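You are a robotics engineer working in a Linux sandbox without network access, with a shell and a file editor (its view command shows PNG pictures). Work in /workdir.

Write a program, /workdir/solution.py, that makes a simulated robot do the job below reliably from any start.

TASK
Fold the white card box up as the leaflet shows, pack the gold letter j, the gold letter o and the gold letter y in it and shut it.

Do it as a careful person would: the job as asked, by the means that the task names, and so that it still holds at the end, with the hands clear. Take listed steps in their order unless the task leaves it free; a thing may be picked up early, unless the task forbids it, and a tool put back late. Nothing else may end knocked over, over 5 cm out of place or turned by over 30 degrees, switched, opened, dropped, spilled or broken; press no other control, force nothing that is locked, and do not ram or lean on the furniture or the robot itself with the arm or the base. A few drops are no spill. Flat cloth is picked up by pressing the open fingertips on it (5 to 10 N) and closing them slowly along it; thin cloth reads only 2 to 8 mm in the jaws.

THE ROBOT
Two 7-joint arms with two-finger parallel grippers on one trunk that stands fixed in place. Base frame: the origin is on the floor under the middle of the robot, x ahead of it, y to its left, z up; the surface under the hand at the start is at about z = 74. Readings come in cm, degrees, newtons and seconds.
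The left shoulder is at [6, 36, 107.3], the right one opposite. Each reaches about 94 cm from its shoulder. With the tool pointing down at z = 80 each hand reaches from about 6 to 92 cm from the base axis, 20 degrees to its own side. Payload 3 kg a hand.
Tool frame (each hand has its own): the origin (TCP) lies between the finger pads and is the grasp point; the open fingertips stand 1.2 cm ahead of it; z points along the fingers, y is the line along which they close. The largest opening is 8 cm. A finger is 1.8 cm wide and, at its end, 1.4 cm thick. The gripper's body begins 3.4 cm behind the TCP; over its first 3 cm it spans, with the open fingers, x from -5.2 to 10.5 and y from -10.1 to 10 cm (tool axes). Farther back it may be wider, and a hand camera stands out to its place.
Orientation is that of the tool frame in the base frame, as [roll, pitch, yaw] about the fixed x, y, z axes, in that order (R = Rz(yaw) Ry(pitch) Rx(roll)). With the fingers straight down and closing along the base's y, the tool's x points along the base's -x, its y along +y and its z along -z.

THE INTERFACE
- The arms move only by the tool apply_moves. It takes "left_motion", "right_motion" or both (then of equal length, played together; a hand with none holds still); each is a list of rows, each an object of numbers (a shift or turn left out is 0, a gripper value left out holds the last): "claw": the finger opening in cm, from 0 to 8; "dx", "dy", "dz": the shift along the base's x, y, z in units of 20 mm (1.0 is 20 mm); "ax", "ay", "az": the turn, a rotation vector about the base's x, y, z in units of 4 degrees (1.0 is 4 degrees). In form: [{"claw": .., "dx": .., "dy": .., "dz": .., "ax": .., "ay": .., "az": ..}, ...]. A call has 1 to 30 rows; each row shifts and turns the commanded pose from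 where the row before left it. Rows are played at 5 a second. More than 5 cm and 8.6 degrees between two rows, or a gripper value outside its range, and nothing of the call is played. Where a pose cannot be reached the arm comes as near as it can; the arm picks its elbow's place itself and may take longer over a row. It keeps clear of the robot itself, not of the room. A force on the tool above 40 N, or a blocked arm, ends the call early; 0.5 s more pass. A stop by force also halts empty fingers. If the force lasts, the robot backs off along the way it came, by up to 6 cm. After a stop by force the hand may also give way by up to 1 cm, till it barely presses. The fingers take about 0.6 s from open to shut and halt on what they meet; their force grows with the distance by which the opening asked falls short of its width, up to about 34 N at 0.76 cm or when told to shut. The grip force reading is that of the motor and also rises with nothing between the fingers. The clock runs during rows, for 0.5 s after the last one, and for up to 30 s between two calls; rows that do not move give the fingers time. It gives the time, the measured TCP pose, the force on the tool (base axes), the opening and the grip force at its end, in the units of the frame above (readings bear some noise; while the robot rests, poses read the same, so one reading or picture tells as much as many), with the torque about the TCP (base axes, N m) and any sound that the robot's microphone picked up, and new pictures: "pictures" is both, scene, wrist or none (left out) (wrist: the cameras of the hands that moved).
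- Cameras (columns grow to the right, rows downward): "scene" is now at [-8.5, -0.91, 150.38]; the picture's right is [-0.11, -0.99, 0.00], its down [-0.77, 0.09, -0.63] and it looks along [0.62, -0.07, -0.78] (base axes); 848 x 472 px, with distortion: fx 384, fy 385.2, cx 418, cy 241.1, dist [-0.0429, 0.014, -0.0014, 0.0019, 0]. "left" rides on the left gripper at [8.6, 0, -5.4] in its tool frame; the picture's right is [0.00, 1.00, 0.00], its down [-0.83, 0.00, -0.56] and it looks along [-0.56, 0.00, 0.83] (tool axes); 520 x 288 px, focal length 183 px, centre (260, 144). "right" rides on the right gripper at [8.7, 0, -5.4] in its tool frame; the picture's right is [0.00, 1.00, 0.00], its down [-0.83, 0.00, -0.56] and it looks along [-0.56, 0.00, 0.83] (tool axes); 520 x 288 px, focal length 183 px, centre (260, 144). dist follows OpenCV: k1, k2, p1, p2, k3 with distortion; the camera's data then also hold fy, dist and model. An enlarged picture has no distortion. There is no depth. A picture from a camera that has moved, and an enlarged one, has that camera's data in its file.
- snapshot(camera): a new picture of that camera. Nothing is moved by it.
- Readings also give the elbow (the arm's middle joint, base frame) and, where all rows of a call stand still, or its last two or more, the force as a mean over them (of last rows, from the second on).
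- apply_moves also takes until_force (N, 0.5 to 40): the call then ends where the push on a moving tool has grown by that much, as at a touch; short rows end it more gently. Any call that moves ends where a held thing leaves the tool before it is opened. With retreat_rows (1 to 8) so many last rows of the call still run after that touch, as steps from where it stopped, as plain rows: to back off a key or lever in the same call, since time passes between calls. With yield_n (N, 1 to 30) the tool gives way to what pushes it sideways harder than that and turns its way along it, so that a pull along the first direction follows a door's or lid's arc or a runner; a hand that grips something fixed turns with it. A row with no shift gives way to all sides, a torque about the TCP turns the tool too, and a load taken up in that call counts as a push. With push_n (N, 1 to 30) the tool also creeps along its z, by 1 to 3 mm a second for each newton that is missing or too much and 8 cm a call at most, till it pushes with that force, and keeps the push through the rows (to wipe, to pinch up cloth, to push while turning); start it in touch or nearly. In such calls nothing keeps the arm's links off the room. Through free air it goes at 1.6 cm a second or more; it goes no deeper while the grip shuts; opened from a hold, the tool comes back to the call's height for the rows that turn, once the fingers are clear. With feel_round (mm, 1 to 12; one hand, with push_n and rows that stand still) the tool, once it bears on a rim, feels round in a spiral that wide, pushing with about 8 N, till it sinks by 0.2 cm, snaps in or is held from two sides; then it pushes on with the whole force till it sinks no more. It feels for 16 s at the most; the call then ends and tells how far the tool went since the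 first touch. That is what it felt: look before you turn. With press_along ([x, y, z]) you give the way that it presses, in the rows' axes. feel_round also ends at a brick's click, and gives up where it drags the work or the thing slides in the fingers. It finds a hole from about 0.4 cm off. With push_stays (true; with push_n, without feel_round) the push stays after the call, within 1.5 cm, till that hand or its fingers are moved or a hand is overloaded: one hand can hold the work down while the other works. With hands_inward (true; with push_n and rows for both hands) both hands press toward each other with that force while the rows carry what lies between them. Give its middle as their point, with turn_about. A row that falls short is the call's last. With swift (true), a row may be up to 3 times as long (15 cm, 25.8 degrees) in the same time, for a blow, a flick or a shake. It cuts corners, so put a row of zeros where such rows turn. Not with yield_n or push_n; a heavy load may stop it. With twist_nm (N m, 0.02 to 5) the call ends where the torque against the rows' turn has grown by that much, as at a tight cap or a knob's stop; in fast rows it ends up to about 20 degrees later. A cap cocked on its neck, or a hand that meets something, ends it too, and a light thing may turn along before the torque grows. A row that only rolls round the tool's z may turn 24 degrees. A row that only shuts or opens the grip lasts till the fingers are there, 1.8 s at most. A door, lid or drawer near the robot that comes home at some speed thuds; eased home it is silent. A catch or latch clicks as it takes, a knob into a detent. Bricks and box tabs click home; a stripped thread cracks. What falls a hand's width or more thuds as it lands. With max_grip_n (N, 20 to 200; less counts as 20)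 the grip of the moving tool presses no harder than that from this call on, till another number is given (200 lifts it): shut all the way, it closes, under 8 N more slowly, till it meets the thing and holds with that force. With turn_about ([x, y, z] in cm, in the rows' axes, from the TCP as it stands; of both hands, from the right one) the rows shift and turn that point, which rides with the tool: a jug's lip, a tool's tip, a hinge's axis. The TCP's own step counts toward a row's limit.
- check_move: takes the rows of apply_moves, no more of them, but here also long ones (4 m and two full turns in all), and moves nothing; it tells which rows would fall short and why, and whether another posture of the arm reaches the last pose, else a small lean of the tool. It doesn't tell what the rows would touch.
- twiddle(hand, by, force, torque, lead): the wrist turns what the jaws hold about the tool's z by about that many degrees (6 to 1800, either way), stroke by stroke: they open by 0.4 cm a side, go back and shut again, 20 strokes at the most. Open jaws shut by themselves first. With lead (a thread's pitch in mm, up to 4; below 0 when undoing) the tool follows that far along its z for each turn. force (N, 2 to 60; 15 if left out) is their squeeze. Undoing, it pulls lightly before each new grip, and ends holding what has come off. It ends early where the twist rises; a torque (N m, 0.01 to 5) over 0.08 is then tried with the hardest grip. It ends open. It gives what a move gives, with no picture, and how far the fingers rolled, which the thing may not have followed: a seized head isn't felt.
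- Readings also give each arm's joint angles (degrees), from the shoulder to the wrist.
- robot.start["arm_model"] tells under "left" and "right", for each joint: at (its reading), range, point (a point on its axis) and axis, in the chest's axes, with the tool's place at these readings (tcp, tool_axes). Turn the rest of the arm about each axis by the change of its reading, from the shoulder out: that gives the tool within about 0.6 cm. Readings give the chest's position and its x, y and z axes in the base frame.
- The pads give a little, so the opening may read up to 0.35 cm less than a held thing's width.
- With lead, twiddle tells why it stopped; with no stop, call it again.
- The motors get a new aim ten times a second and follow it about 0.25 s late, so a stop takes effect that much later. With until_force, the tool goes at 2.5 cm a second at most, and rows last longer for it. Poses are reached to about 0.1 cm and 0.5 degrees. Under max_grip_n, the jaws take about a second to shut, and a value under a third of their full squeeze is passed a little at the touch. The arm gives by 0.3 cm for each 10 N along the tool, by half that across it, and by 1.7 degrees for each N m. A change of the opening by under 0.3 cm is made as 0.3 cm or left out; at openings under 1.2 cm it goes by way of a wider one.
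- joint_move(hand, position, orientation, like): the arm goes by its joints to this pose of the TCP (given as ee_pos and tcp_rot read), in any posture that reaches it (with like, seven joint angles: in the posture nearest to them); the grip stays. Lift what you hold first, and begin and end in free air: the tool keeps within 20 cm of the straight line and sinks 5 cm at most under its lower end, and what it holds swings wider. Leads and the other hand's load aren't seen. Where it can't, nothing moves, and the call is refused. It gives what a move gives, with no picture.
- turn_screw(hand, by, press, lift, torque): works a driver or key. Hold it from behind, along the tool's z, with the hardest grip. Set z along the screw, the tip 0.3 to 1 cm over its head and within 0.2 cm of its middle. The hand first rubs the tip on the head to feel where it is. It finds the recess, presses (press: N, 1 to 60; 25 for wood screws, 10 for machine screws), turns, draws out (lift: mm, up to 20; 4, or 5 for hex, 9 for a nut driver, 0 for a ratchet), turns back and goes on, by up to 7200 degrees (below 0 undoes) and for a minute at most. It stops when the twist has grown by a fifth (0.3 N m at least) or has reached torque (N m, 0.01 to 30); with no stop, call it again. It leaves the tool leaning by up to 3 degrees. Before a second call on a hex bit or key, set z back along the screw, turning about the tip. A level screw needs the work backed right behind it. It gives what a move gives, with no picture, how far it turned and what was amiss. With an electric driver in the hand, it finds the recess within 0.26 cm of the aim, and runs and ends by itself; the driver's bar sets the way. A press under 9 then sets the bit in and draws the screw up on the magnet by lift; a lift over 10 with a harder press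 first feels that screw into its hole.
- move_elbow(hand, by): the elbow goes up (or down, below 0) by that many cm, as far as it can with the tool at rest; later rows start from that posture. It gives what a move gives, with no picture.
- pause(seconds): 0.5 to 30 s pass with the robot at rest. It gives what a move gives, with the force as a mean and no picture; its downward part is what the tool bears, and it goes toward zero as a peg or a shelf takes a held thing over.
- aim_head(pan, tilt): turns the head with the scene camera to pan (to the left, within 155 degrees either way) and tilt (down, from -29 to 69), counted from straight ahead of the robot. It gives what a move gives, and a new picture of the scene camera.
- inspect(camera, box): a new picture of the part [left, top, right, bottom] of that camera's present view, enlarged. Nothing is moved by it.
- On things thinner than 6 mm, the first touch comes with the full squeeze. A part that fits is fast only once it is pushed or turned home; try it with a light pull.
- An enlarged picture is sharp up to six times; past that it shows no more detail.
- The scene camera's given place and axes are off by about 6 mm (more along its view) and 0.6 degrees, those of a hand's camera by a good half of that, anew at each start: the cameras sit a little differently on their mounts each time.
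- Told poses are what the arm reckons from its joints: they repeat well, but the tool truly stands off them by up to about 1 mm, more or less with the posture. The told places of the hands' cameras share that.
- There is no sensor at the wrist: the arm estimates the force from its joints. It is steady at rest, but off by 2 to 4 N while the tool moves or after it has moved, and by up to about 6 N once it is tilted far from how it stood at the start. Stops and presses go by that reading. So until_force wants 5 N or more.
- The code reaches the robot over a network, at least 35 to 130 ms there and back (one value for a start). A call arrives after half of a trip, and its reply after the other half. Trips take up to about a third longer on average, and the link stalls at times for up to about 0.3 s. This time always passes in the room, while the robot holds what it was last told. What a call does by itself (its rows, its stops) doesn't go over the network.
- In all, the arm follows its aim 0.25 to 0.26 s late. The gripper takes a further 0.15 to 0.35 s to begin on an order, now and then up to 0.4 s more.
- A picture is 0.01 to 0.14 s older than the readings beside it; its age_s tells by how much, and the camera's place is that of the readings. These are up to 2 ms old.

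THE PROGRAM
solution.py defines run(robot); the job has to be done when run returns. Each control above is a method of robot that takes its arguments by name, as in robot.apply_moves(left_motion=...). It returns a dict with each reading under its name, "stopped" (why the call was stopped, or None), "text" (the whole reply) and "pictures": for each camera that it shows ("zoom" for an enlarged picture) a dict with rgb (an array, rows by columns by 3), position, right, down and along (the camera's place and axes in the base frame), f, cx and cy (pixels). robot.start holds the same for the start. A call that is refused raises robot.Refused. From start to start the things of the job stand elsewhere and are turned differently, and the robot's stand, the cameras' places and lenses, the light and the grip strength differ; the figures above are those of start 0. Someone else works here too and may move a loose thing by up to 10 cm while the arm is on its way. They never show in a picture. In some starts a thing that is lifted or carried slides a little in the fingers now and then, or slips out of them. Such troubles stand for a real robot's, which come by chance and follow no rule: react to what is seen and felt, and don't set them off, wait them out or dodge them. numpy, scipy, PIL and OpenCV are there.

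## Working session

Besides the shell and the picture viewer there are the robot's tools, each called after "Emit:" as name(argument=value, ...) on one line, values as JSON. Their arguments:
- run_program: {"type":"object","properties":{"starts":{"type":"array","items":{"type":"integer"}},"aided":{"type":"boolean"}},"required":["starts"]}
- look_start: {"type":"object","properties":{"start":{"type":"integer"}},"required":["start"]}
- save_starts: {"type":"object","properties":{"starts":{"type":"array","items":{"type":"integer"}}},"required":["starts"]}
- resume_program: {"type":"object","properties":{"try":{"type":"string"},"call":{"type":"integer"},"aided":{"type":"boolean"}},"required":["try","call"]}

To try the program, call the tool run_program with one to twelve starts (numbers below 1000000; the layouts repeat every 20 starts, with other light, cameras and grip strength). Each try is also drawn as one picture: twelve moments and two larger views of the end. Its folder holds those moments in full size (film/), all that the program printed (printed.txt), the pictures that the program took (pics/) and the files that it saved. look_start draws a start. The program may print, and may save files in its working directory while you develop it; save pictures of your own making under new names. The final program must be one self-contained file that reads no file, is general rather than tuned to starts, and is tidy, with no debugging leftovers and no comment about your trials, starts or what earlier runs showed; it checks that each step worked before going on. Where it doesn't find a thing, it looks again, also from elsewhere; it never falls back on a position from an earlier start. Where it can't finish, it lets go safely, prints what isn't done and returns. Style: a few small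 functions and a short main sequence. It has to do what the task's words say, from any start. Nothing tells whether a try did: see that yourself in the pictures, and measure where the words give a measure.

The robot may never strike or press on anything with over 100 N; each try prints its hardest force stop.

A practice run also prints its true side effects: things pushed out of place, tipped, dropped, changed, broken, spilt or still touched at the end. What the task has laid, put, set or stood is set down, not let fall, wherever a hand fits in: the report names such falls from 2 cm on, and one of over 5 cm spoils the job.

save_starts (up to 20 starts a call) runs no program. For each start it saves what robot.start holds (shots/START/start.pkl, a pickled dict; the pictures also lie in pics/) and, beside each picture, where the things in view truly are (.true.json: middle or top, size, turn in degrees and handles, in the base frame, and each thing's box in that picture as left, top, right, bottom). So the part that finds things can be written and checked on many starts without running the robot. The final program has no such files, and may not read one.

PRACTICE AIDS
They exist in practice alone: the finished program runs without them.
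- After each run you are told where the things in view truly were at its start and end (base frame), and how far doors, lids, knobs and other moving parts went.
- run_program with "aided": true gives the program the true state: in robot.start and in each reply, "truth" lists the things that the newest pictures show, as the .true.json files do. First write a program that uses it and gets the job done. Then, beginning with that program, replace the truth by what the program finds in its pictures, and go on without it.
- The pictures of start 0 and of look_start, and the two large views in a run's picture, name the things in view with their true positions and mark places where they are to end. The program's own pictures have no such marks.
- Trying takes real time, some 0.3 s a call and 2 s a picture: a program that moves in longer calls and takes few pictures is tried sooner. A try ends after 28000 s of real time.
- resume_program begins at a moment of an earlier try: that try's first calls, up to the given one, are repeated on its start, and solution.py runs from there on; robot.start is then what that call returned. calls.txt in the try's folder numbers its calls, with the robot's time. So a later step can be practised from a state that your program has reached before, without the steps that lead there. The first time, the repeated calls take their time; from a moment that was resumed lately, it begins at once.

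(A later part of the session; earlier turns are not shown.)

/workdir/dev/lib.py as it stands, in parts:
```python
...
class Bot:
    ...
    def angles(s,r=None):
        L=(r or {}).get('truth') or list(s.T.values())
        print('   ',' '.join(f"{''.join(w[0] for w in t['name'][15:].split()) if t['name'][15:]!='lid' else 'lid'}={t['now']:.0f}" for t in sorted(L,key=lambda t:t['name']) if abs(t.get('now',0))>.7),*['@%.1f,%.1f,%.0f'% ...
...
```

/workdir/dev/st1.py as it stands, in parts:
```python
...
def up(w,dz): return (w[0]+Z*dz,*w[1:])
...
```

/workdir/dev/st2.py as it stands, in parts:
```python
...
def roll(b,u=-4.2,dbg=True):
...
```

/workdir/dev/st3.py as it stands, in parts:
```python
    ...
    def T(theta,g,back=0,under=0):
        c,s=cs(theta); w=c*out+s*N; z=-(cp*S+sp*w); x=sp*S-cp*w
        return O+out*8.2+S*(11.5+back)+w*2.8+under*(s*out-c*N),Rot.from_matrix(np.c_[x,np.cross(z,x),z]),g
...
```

View /tmp/m.png

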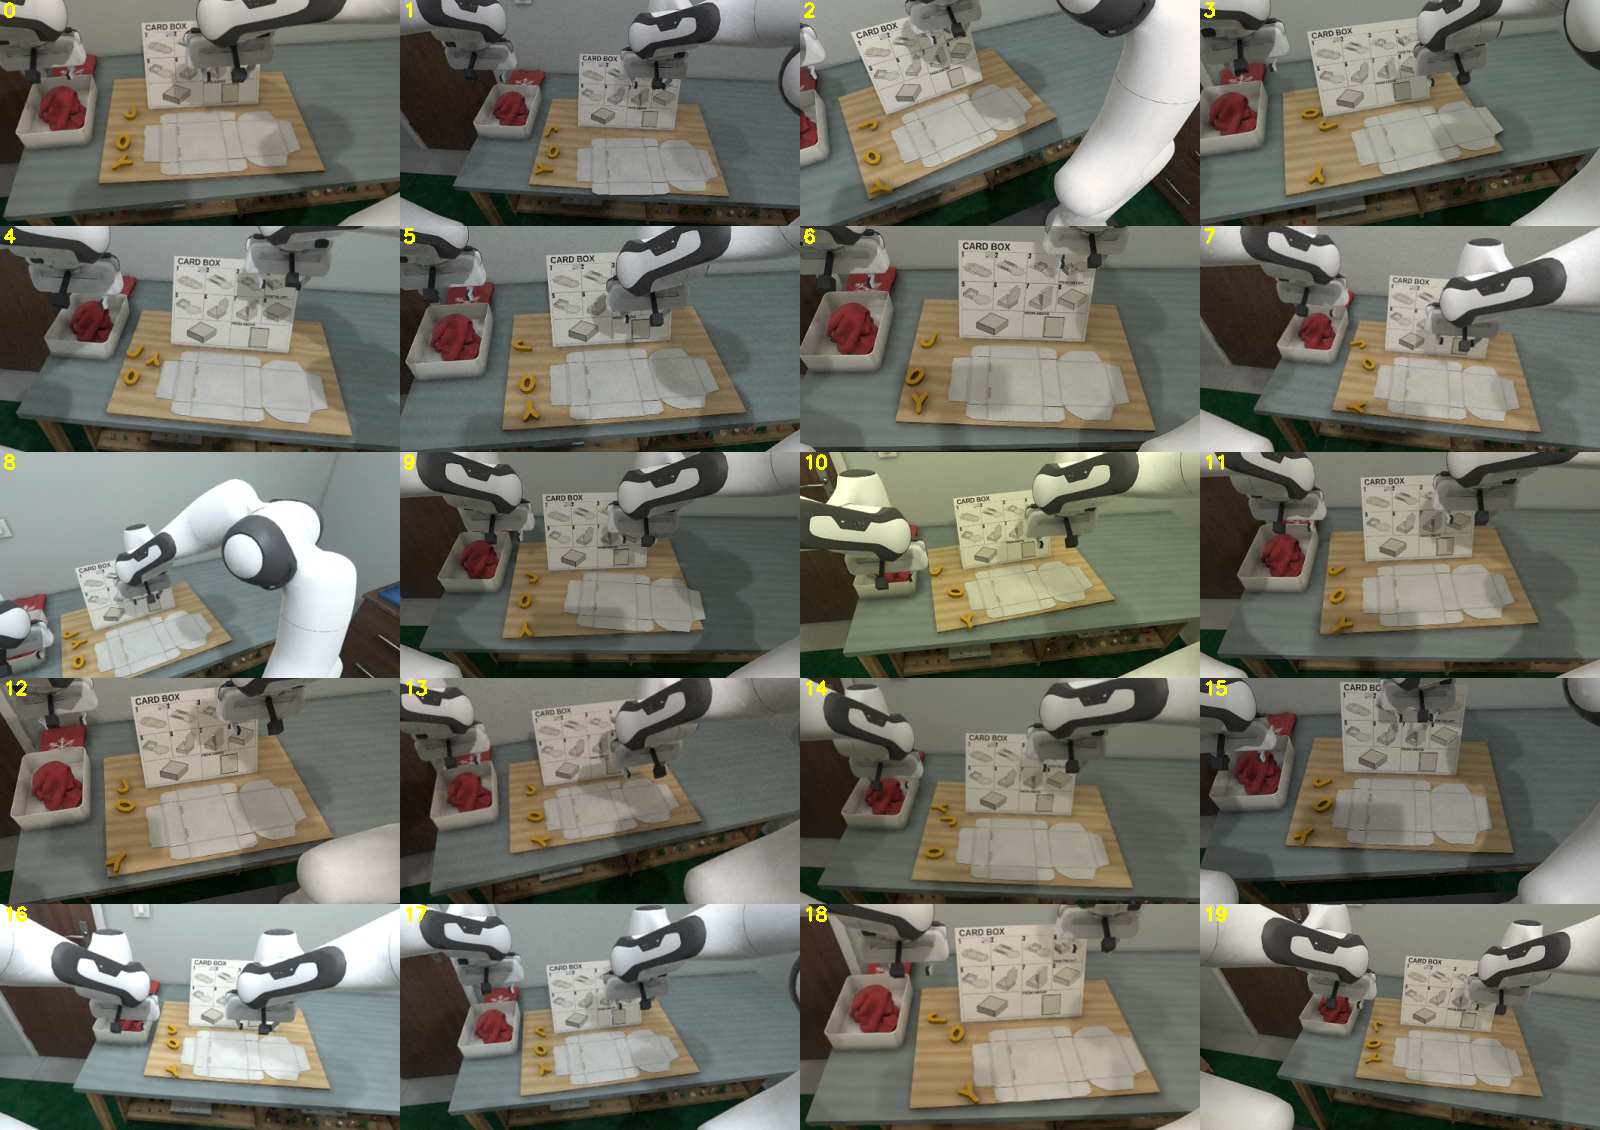

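```bash
cd /workdir; mkdir -p src; cat > src/a_model.py <<'E'
"""Fold the card mailer box, pack the letters j, o and y in it, and shut it.

Lengths are in cm and angles in degrees. Work is planned in the box's frame: the origin lies on the
board under the middle of the box's floor, u (X) points away from the robot, v (Y) points from the
back wall with the lid to the front wall, and Z is up. A side is FAR (+u) or NEAR (-u).
"""
import re

import cv2
import numpy as np
from scipy.ndimage import map_coordinates
from scipy.spatial.transform import Rotation

X, Y, Z = np.eye(3)
FAR, NEAR = 1, -1
FRONT, BACK = 1, -1
SIDES = (FAR, NEAR)
TABLE_HEIGHT = 74.0


class Trouble(Exception):
    """A step did not go as it should."""


def turn(axis, degrees):
    return Rotation.from_rotvec(np.radians(degrees) * np.asarray(axis, float))


def swing(start, end, degrees):
    """The unit vector that is turned from the direction start toward the direction end."""
    return np.cos(np.radians(degrees)) * start + np.sin(np.radians(degrees)) * end


# ---------------------------------------------------------------- the blank

HALF_CARD = 0.15
SIDE_U, WALL_V, EAR_V, LID_U = 8.65, 8.15, 7.83, 8.2
WALL, LID, FLAP = 5.32, 15.27, 4.41
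LID_V = -WALL_V - WALL


def blank_panels():
    """name: (parent, direction away from the hinge, flat outline that starts on the hinge)."""
    def band(v0, u0, v1, u1):
        return [(-u0, v0), (u0, v0), (u1, v1), (-u1, v1)]

    panels = {
        'floor': (None, Y, band(-WALL_V, SIDE_U, WALL_V, SIDE_U)),
        'front': ('floor', Y, band(WALL_V, 8.8, 13.46, 8.8)),
        'rim': ('front', Y, band(13.46, 8.4, 14.16, 8.4)),
        'inner': ('rim', Y, band(14.16, 8.4, 19.25, 8.15)),
        'back': ('floor', -Y, band(-WALL_V, 8.8, LID_V, 8.8)),
        'lid': ('back', -Y, band(LID_V, LID_U, LID_V - LID, LID_U)),
        'flap': ('lid', -Y, band(LID_V - LID, 7.7, LID_V - LID - FLAP, 6.55)),
    }
    wing = [(0.7, 0), (0.85, 0.9), (1.5, 1.7), (2.6, 2.7), (3.8, 3.5), (5.5, 4.45), (12.8, 4.45), (14.5, 0)]
    ear = [(9.0, EAR_V), (13.8, EAR_V), (13.8, 11.8), (12.8, 13.8), (9.0, 13.8)]
    for s in SIDES:
        side = [(SIDE_U, -EAR_V), (14.0, -EAR_V), (14.0, EAR_V), (SIDE_U, EAR_V)]
        panels['side', s] = ('floor', s * X, [(s * u, v) for u, v in side])
        panels['wing', s] = ('lid', s * X, [(s * (LID_U + d), LID_V - a) for a, d in wing])
        for end in (FRONT, BACK):
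            panels['ear', s, end] = (('side', s), end * Y, [(s * u, end * v) for u, v in ear])
    return {name: (parent, out, np.array([(u, v, HALF_CARD) for u, v in outline]))
            for name, (parent, out, outline) in panels.items()}


def outline_samples(outline):
    """Points along a flat outline and their outward normals."""
    points, normals = [], []
    for a, b in zip(outline, np.roll(outline, -1, axis=0)):
        length = np.linalg.norm(b - a)
        normal = np.cross(b - a, Z) / length
        count = int(length / 0.7)
        for i in range(count):
            points.append(a + (b - a) * (i + 0.5) / count)
            normals.append(normal * np.sign(normal @ (a - outline.mean(axis=0))))
    return np.array(points), np.array(normals)


PANELS = blank_panels()
EDGES = {name: outline_samples(outline) for name, (_, _, outline) in PANELS.items()}


def placements(shape):
    """(rotation matrix, shift) of each panel in the base frame, for a pose and fold angles."""
    placed = {None: (turn(Z, shape['yaw']).as_matrix(), np.array([shape['x'], shape['y'], shape['z']]))}
    for name, (parent, out, outline) in PANELS.items():
        fold = cv2.Rodrigues(np.radians(shape.get(name, 0.0)) * np.array([out[1], -out[0], 0]))[0]
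        matrix, shift = placed[parent]
        placed[name] = matrix @ fold, shift + matrix @ (outline[0] - fold @ outline[0])
    return placed


E
cat > src/b_vision.py <<'E'
# ---------------------------------------------------------------- vision

class View:
    """One picture; maps points of the base frame to its pixels."""

    def __init__(self, camera, picture):
        self.camera, self.picture = camera, picture
        self.rgb = picture['rgb'].astype(np.float32)
        self.axes = np.array([picture[k] for k in ('right', 'down', 'along')])
        self.eye = np.array(picture['position'])

    def pixels(self, points, shape):
        """shape[camera, 0..5] is the error of the camera's mount: a shift and a turn."""
        error = np.array([shape.get((self.camera, i), 0.0) for i in range(6)])
        local = ((points - self.eye) @ self.axes.T - error[:3]) @ cv2.Rodrigues(np.radians(error[3:]))[0]
        depth = np.maximum(local[..., 2], 1e-3)
        x, y = np.clip(local[..., 0] / depth, -3, 3), np.clip(local[..., 1] / depth, -3, 3)
        k1, k2, p1, p2, k3 = self.picture.get('dist', np.zeros(5))
        r2 = x * x + y * y
        radial = 1 + r2 * (k1 + r2 * (k2 + r2 * k3))
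        x, y = (x * radial + 2 * p1 * x * y + p2 * (r2 + 2 * x * x),
                y * radial + 2 * p2 * x * y + p1 * (r2 + 2 * y * y))
        f = self.picture['f']
        return np.stack([self.picture['cx'] + f * x, self.picture['cy'] + self.picture.get('fy', f) * y], -1) - 0.5

    def colours(self, pixels):
        """Red, green and blue at these pixels; nan outside the picture."""
        at = [pixels[..., 1], pixels[..., 0]]
        return [map_coordinates(self.rgb[..., c], at, order=1, cval=np.nan) + 3 for c in range(3)]


def hidden(points, eye, placed):
    """Which points lie behind a panel of the box."""
    covered = np.zeros(len(points), bool)
    for name, (rim, normals) in EDGES.items():
        matrix, shift = placed[name]
        start, ends = (eye - shift) @ matrix, (points - shift) @ matrix
        share = (HALF_CARD - start[2]) / (ends[:, 2] - start[2])
        hits = start + share[:, None] * (ends - start)
        inside = (hits @ normals.T < (rim * normals).sum(axis=1)).all(axis=1)
        covered |= inside & (share > 0) & (share < 0.999)
    return covered


def edge_points(view, placed, names):
    """The rims of the panels' faces that look toward the camera, and their outward normals."""
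    points, normals = [], []
    for name in names:
        matrix, shift = placed[name]
        rim = EDGES[name][0] @ matrix.T + shift
        points.append(rim + HALF_CARD * matrix[:, 2] * np.sign(matrix[:, 2] @ (view.eye - rim[0])))
        normals.append(EDGES[name][1] @ matrix.T)
    return np.vstack(points), np.vstack(normals)


def match_edges(view, shape, names, span):
    """Looks within span cm of each rim point for the step from white card to brown wood or cut edge.

    Returns the pixels found, the normals in the picture, and which points are visible and matched.
    """
    placed = placements(shape)
    points, normals = edge_points(view, placed, names)
    pixels = view.pixels(points, shape)
    along = view.pixels(points + 0.1 * normals, shape) - pixels
    across = np.zeros_like(along)
    tangents = np.vstack([np.cross(Z, EDGES[name][1]) @ placed[name][0].T for name in names])
    tangent = view.pixels(points + 0.1 * tangents, shape) - pixels
    across[:, 0], across[:, 1] = tangent[:, 1], -tangent[:, 0]
    across /= np.linalg.norm(across, axis=1, keepdims=True) + 1e-9
    width = (across * along).sum(axis=1) * 10
    across *= np.sign(width)[:, None]
    scale = view.picture['f'] / np.maximum((points - view.eye) @ view.axes[2], 1)
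    step = np.maximum(span * scale / 10, 0.15)[:, None]
    offsets = step * np.arange(-10, 11)
    inner, outer = (view.colours(pixels[:, None] + (offsets + d)[..., None] * across[:, None]) for d in (-1, 1))
    drop = np.nan_to_num((inner[2] - 0.5 * inner[0]) - (outer[2] - 0.5 * outer[0]))
    tint = np.nan_to_num(np.log(inner[2] / inner[0] * outer[0] / outer[2]))
    best = np.argmax(drop * (tint > 0.1) * np.exp(-np.linspace(-0.8, 0.8, 21) ** 2), axis=1)
    rows, peak = np.arange(len(best)), np.clip(best, 1, 19)
    before, top, after = (drop[rows, peak + d] for d in (-1, 0, 1))
    fine = np.clip((after - before) / np.maximum(4 * top - 2 * before - 2 * after, 1e-6), -1, 1)
    found = pixels + (step[:, 0] * (peak - 10 + fine))[:, None] * across
    visible = np.isfinite(inner[0][:, 10]) & (np.abs(width) > 0.6) & ~hidden(points, view.eye, placed)
    matched = visible & (best == peak) & (tint[rows, peak] > 0.13) & (top > 6)
    return found, across, visible, matched


def fit(views, shape, spreads, spans=(0.8, 0.4, 0.25, 0.2)):
    """Adjusts the entries of shape that spreads names, each within its spread, to the edges seen.

    Returns the new shape and the number of edge points that agree with it.
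    """
    keys = list(spreads)
    sigma = np.array([spreads[k] for k in keys])
    values = start = np.array([shape.get(k, 0.0) for k in keys])

    def shaped(values):
        return {**shape, **dict(zip(keys, values))}

    def misses(values, matches):
        trial = shaped(values)
        placed = placements(trial)
        return np.concatenate([((view.pixels(edge_points(view, placed, PANELS)[0], trial) - found) * across).sum(axis=1)[good]
                               for view, (found, across, _, good) in zip(views, matches)])

    for span in spans:
        matches = [match_edges(view, shaped(values), PANELS, span) for view in views]
        miss = misses(values, matches)
        slopes = np.stack([(misses(values + 0.01 * d, matches) - miss) / 0.01 for d in np.diag(sigma)], axis=1)
        change = np.zeros(len(keys))
        for tolerance in np.geomspace(1 + 3 * span, 0.5, 8):
            weights = 1 / (1 + ((miss + slopes @ change) / tolerance) ** 2) ** 2
            change = -np.linalg.solve(slopes.T * weights @ slopes + np.eye(len(keys)),
                                      slopes.T * weights @ miss + (values - start) / sigma)
        values = values + change * sigma
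    return shaped(values), int((np.abs(miss + slopes @ change) < 0.7).sum())


def plan_grid(centre, half, cell):
    """Base-frame points of a level grid round centre; rows run along x and columns along y."""
    xs, ys = (np.arange(-h, h + cell / 2, cell) for h in half)
    return centre + xs[:, None, None] * X + ys[None, :, None] * Y


def search_blank(view, height):
    """The pose at which the flat blank's outline best parts white card from wood in the picture."""
    cell, half = 0.5, 40
    grid = plan_grid(np.array([60, -5, height]), (80, 100), cell)
    red, _, blue = view.colours(view.pixels(grid, {}))
    tint = np.clip(np.log(blue / red), -1, 0.1)
    tint = np.nan_to_num(tint, nan=np.nanmedian(tint)).astype(np.float32)
    results = []
    for yaw in range(-30, 31, 2):
        card = np.zeros((int(2 * half / cell) + 1,) * 2, np.uint8)
        for _, _, outline in PANELS.values():
            corners = (turn(Z, yaw).apply(outline)[:, 1::-1] + half) / cell
            cv2.fillConvexPoly(card, np.round(corners).astype(np.int32), 1)
        disc = cv2.getStructuringElement(cv2.MORPH_ELLIPSE, (7, 7))
        within, around = card - cv2.erode(card, disc), cv2.dilate(card, disc) - card
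        pattern = (within / within.sum() - around / around.sum()).astype(np.float32)
        _, score, _, (column, row) = cv2.minMaxLoc(cv2.matchTemplate(tint, pattern, cv2.TM_CCORR))
        x, y, _ = grid[row, column] + half * (X + Y)
        results.append((score, {'x': x, 'y': y, 'z': height, 'yaw': float(yaw)}))
    return max(results, key=lambda result: result[0])


E
cat > dev/t1.py <<'E'
import pickle,json,time,sys
exec(open('src/a_model.py').read()+open('src/b_vision.py').read())
for s in range(20):
    st=pickle.load(open(f'shots/{s}/start.pkl','rb')); T={t['name']:t for t in json.load(open(f'shots/{s}/pics/000_scene.true.json'))['things']}['white card box']
    v=View('scene',st['pictures']['scene']); t=time.time()
    sc,sh=search_blank(v,75.2); t1=time.time()
    f,n=fit([v],sh,{'x':2,'y':2,'yaw':3},(1.2,.6,.4))
    e=lambda h:'%5.1f %5.1f %5.1f'%(h['x']-T['centre'][0],h['y']-T['centre'][1],h['yaw']-(T['yaw']%360-180))
    print(s,'%.2f'%sc,e(sh),'|',e(f),n,'%.1f %.1f'%(t1-t,time.time()-t1))
E
python3 dev/t1.py
```

```text
0 0.29  -0.5  -1.1   1.0 |  -0.7  -1.0   0.1 198 0.2 0.0
1 0.22  -1.7   0.5   2.0 |  -1.5   0.4   1.2 155 0.1 0.0
2 0.29  -0.6   0.3   1.0 |  -0.5   0.2   0.1 203 0.2 0.0
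3 0.21   0.2  -0.7   2.0 |  -0.1  -0.4   0.8 171 0.1 0.1
4 0.29   0.7   0.0   1.0 |   0.3  -0.1   0.9 193 0.2 0.0
5 0.28  -1.5   0.2   0.0 |  -1.4   0.1  -1.0 181 0.1 0.0
6 0.31   0.1   0.7   0.0 |  -0.1   1.0   0.2 213 0.1 0.0
7 0.29   0.9   0.3   0.0 |   0.7   0.3  -0.4 187 0.2 0.0
8 0.25   0.3  -1.2   0.0 |   0.3  -1.0  -0.4 180 0.1 0.0
9 0.18  -0.6   0.1   1.0 |  -0.5   0.2  -0.1 122 0.1 0.0
10 0.29   0.0  -1.7   0.0 |  -0.4  -1.4   0.1 212 0.2 0.0
11 0.30   0.5  -0.9   0.0 |   0.4  -0.9  -0.0 209 0.2 0.0
12 0.30  -0.6  -0.7   0.0 |  -0.6  -0.7   0.0 210 0.2 0.1
13 0.28  -0.3  -2.4   1.0 |  -0.5  -2.0   0.3 205 0.2 0.0
14 0.28  -0.2  -1.0   0.0 |  -0.3  -0.8  -0.5 150 0.2 0.1
15 0.32   0.5  -0.3   0.0 |   0.2  -0.3  -0.4 208 0.2 0.0
16 0.24   2.9  -0.5  -2.0 |   2.5  -0.3  -0.9 166 0.2 0.0
17 0.27  -0.1  -0.8   1.0 |  -0.5  -0.6   0.7 194 0.2 0.0
18 0.24   0.7  -1.1  -1.0 |   0.1  -1.0  -0.0 178 0.2 0.0
19 0.29   0.9   0.0   1.0 |   0.8   0.3  -0.1 209 0.2 0.0
```

```bash
cd /workdir; ls; wc -l dev/* src/*
```

```text
dev
pics
runs
shots
solution.py
src
start0
   34 dev/coll.py
   56 dev/fake.py
   32 dev/kin.py
    6 dev/lay.py
  101 dev/lib.py
    2 dev/mk.sh
   19 dev/mont.py
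   81 dev/st1.py
   33 dev/st2.py
   61 dev/st3.py
   35 dev/st4.py
   57 dev/st_sides.py
    9 dev/t1.py
   94 src/a_model.py
  146 src/b_vision.py
  766 total
```

```bash
cd /workdir; cat dev/lib.py dev/mk.sh
```

```text
import numpy as np, cv2, json
from scipy.spatial.transform import Rotation as Rot, Slerp
np.set_printoptions(suppress=True, precision=2, linewidth=200)
def rv(axis, deg):
    a=np.asarray(axis,float); return Rot.from_rotvec(a/np.linalg.norm(a)*np.radians(deg))
DOWN=Rot.from_euler('xyz',[180,0,180],degrees=True)
class Bot:
    def __init__(s,robot):
        s.robot=robot; s.r=robot.start; s.T={}; s.note(s.r)
        s.cmd={h:s.meas(h) for h in('left','right')}
        s.O=np.zeros(3); s.F=Rot.identity(); s.n=0
    def note(s,r):
        if 'left_ee_pos' in r: s.r=r
        for t in r.get('truth') or []: s.T[t['name'].replace('white card box ','')]=t
        return r
    def meas(s,h): return np.array(s.r[h+'_ee_pos']),Rot.from_euler('xyz',s.r[h+'_tcp_rot'],degrees=True)
    def frame(s):
        b=s.T['white card box']; s.O=np.array([*b['centre'][:2],75.2]); s.F=rv([0,0,1],b['yaw']-180)
    def W(s,p,R): return s.O+s.F.apply(p), s.F*R
    def B(s,h):
        p,R=s.meas(h); return s.F.inv().apply(p-s.O), s.F.inv()*R
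    def force(s,h): return s.F.inv().apply(s.r[h+'_contact_force'])
    def rows(s,h,way,step,n=None):
        p0,R0=s.cmd[h]; segs=[]
        for w in way:
            p,R=s.W(w[0],w[1]); d=p-p0; a=(R*R0.inv()).as_rotvec(degrees=True)
            segs.append((d,a,w[2] if len(w)>2 else None,max(1,int(np.ceil(max(np.linalg.norm(d)/step,np.linalg.norm(a)/8.4))))));p0,R0=p,R
        return segs
    def move(s,left=None,right=None,step=3.,hold=0,quiet=False,**kw):
        ways={h:(w if isinstance(w,list) else [w]) for h,w in(('left',left),('right',right)) if w is not None}
        segs={h:s.rows(h,w,step) for h,w in ways.items()}
        m=max(len(v) for v in segs.values()); rows={h:[] for h in ways}
        for i in range(m):
            n=max(v[i][3] for v in segs.values() if i<len(v))
            for h,v in segs.items():
                if i>=len(v): rows[h]+=[{'dx':0.}]*n; continue
                d,a,c,_=v[i]; row=dict(zip(('dx','dy','dz','ax','ay','az'),map(float,[*(d/n/2),*(a/n/4)])))
                if c is not None: row['claw']=float(c)
                rows[h]+=[row]*n
        for h in rows: rows[h]+=[{'dx':0.}]*hold
        N=len(next(iter(rows.values())))
        for i in range(0,N,30):
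            k=dict(kw)
            if i+30<N: k.pop('pictures',None)
            r=s.note(s.robot.apply_moves(**{h+'_motion':v[i:i+30] for h,v in rows.items()},**k))
            if r['stopped']: break
        for h,w in ways.items():
            s.cmd[h]=s.meas(h) if (r['stopped'] or 'push_n' in kw) else s.W(*w[-1][:2])
            if np.linalg.norm(s.cmd[h][0]-s.meas(h)[0])>.3 and np.linalg.norm(s.force(h))<5.5: print('   SHORT',h,s.B(h)[0]-w[-1][0]); s.cmd[h]=s.meas(h)
            if not quiet:
                p,R=s.B(h); e=np.degrees((R*w[-1][1].inv()).magnitude())
                f=lambda a,n:' '.join('%.*f'%(n,x) for x in a); print(f"{h[0]} {f(p,1)} e {f(p-np.array(w[-1][0]),1)} F {f(s.force(h),0)} g{r[h+'_finger_gap']:.2f}",*(['%.0fdeg'%e] if e>1.5 else []),r.get('sound') or '')
        extra=[l for l in r['text'].split('\n') if not l.startswith(('left_','right_','clock','chest','head','left joints allow','right joints allow','stopped in row','hardest press','stops so far'))]
        if (r['stopped'] and 'as much as was asked' not in r['stopped']) or extra: print('   STOP',(r['stopped'] or '')[:70],[e[:260] for e in extra])
        return r
    def zoom(s,p,half=20,cam='scene'):
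        c=s.cam if cam=='scene' else s.note(s.robot.snapshot(camera=cam))['pictures'][cam]
        d=s.O+s.F.apply(p)-c['position']; z=d@c['along']; x=d@c['right']/z*c['f']+c['cx']; y=d@c['down']/z*c['f']+c['cy']; w=half/z*c['f']
        H,Wd=c['rgb'].shape[:2]
        return s.note(s.robot.inspect(camera=cam,box=[int(max(0,x-w)),int(max(0,y-w*.56)),int(min(Wd,x+w)),int(min(H,y+w*.56))]))['pictures']['zoom']
    @property
    def cam(s):
        if not hasattr(s,'_cam'):
            s._cam=(s.robot.start.get('pictures') or {}).get('scene') or s.note(s.robot.snapshot(camera='scene'))['pictures']['scene']
        return s._cam
    def angles(s,r=None):
        L=(r or {}).get('truth') or list(s.T.values())
        print('   ',' '.join(f"{''.join(w[0] for w in t['name'][15:].split()) if t['name'][15:]!='lid' else 'lid'}={t['now']:.0f}" for t in sorted(L,key=lambda t:t['name']) if abs(t.get('now',0))>.7),*['@%.1f,%.1f,%.0f'%(*s.F.inv().apply(np.array(t['centre'])-s.O)[:2],(t['yaw']-s.F.as_rotvec(degrees=True)[2]+90)%180-90)+(' tilt%d'%t['tilt'] if t['tilt'] else '') for t in L if t['name']=='white card box'])
    def look(s,half=30,at=(0,-3,0)):
        s.T={k:v for k,v in s.T.items() if 'now' not in v}
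        s.zoom(np.array(at,float),half); s.angles()
    def wrist(s,h):
        r=s.note(s.robot.snapshot(camera=h)); s.angles(r)
X,Y,Z=np.eye(3)
def ori(yaw=0,lu=0,lv=0):
    """hand pointing down, turned by yaw, wrist leaning toward +u by lu and toward +v by lv"""
    return rv(X,-lv)*rv(Y,lu)*rv(Z,yaw)*DOWN
def tip(p,R,off=(0,0,1.2)): return np.array(p,float)-R.apply(off)
import re
BOXES=[(68,-19.8,6),(62.8,-24.3,4),(67.6,-10,0),(56.5,-12,-3),(43,-17.3,0),(47,-5.7,-6),(57.3,-2,-1)]
def check(b,L,R,verbose=False):
    rows={}
    n=max(len(L),len(R))
    for h,way in(('left',L),('right',R)):
        way=list(way)+[way[-1]]*(n-len(way)); rows[h+'_motion']=[]
        for d,a,c,_ in b.rows(h,way,99):
            row=dict(zip(('dx','dy','dz','ax','ay','az'),map(float,[*(d/2),*(a/4)])))
            if c is not None: row['claw']=float(c)
            rows[h+'_motion'].append(row)
    r=b.robot.check_move(**rows)
    if verbose: print({k:v for k,v in r.items() if k!='truth'})
    return r['text']
def J(b,tag=''):
    print('   ',tag,*[f"{h[0]} q {np.round(b.r[h+'_joint angles']).astype(int)} el {np.round(b.r[h+'_elbow']).astype(int)}" for h in('left','right')])
READY={'left':([50,16,98],[-65,53,98,133,-57,71,65]),'right':([50,-30,98],[-89,54,103,140,-57,70,49])}
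def ready(b,hands=('right','left')):
    for h in hands:
        b.note(b.robot.joint_move(hand=h,position=READY[h][0],orientation=[180,0,180],like=READY[h][1])); b.cmd[h]=b.meas(h)
def brief(t):
    if 'every row' in t: return 'ok'
    return ' | '.join(f"{h[0]}{r} {w[:22]} {d}" for h,r,w,d in re.findall(r'(left|right) hand would fall short:.*?row (\d+)[^(]*\((?:row \d+: )?(?:the arm )?([^;]*);[^\d]*([\d.]+)',t,re.S)) or t[:300]
#!/bin/bash
cat /workdir/dev/lib.py - > /workdir/solution.py
```

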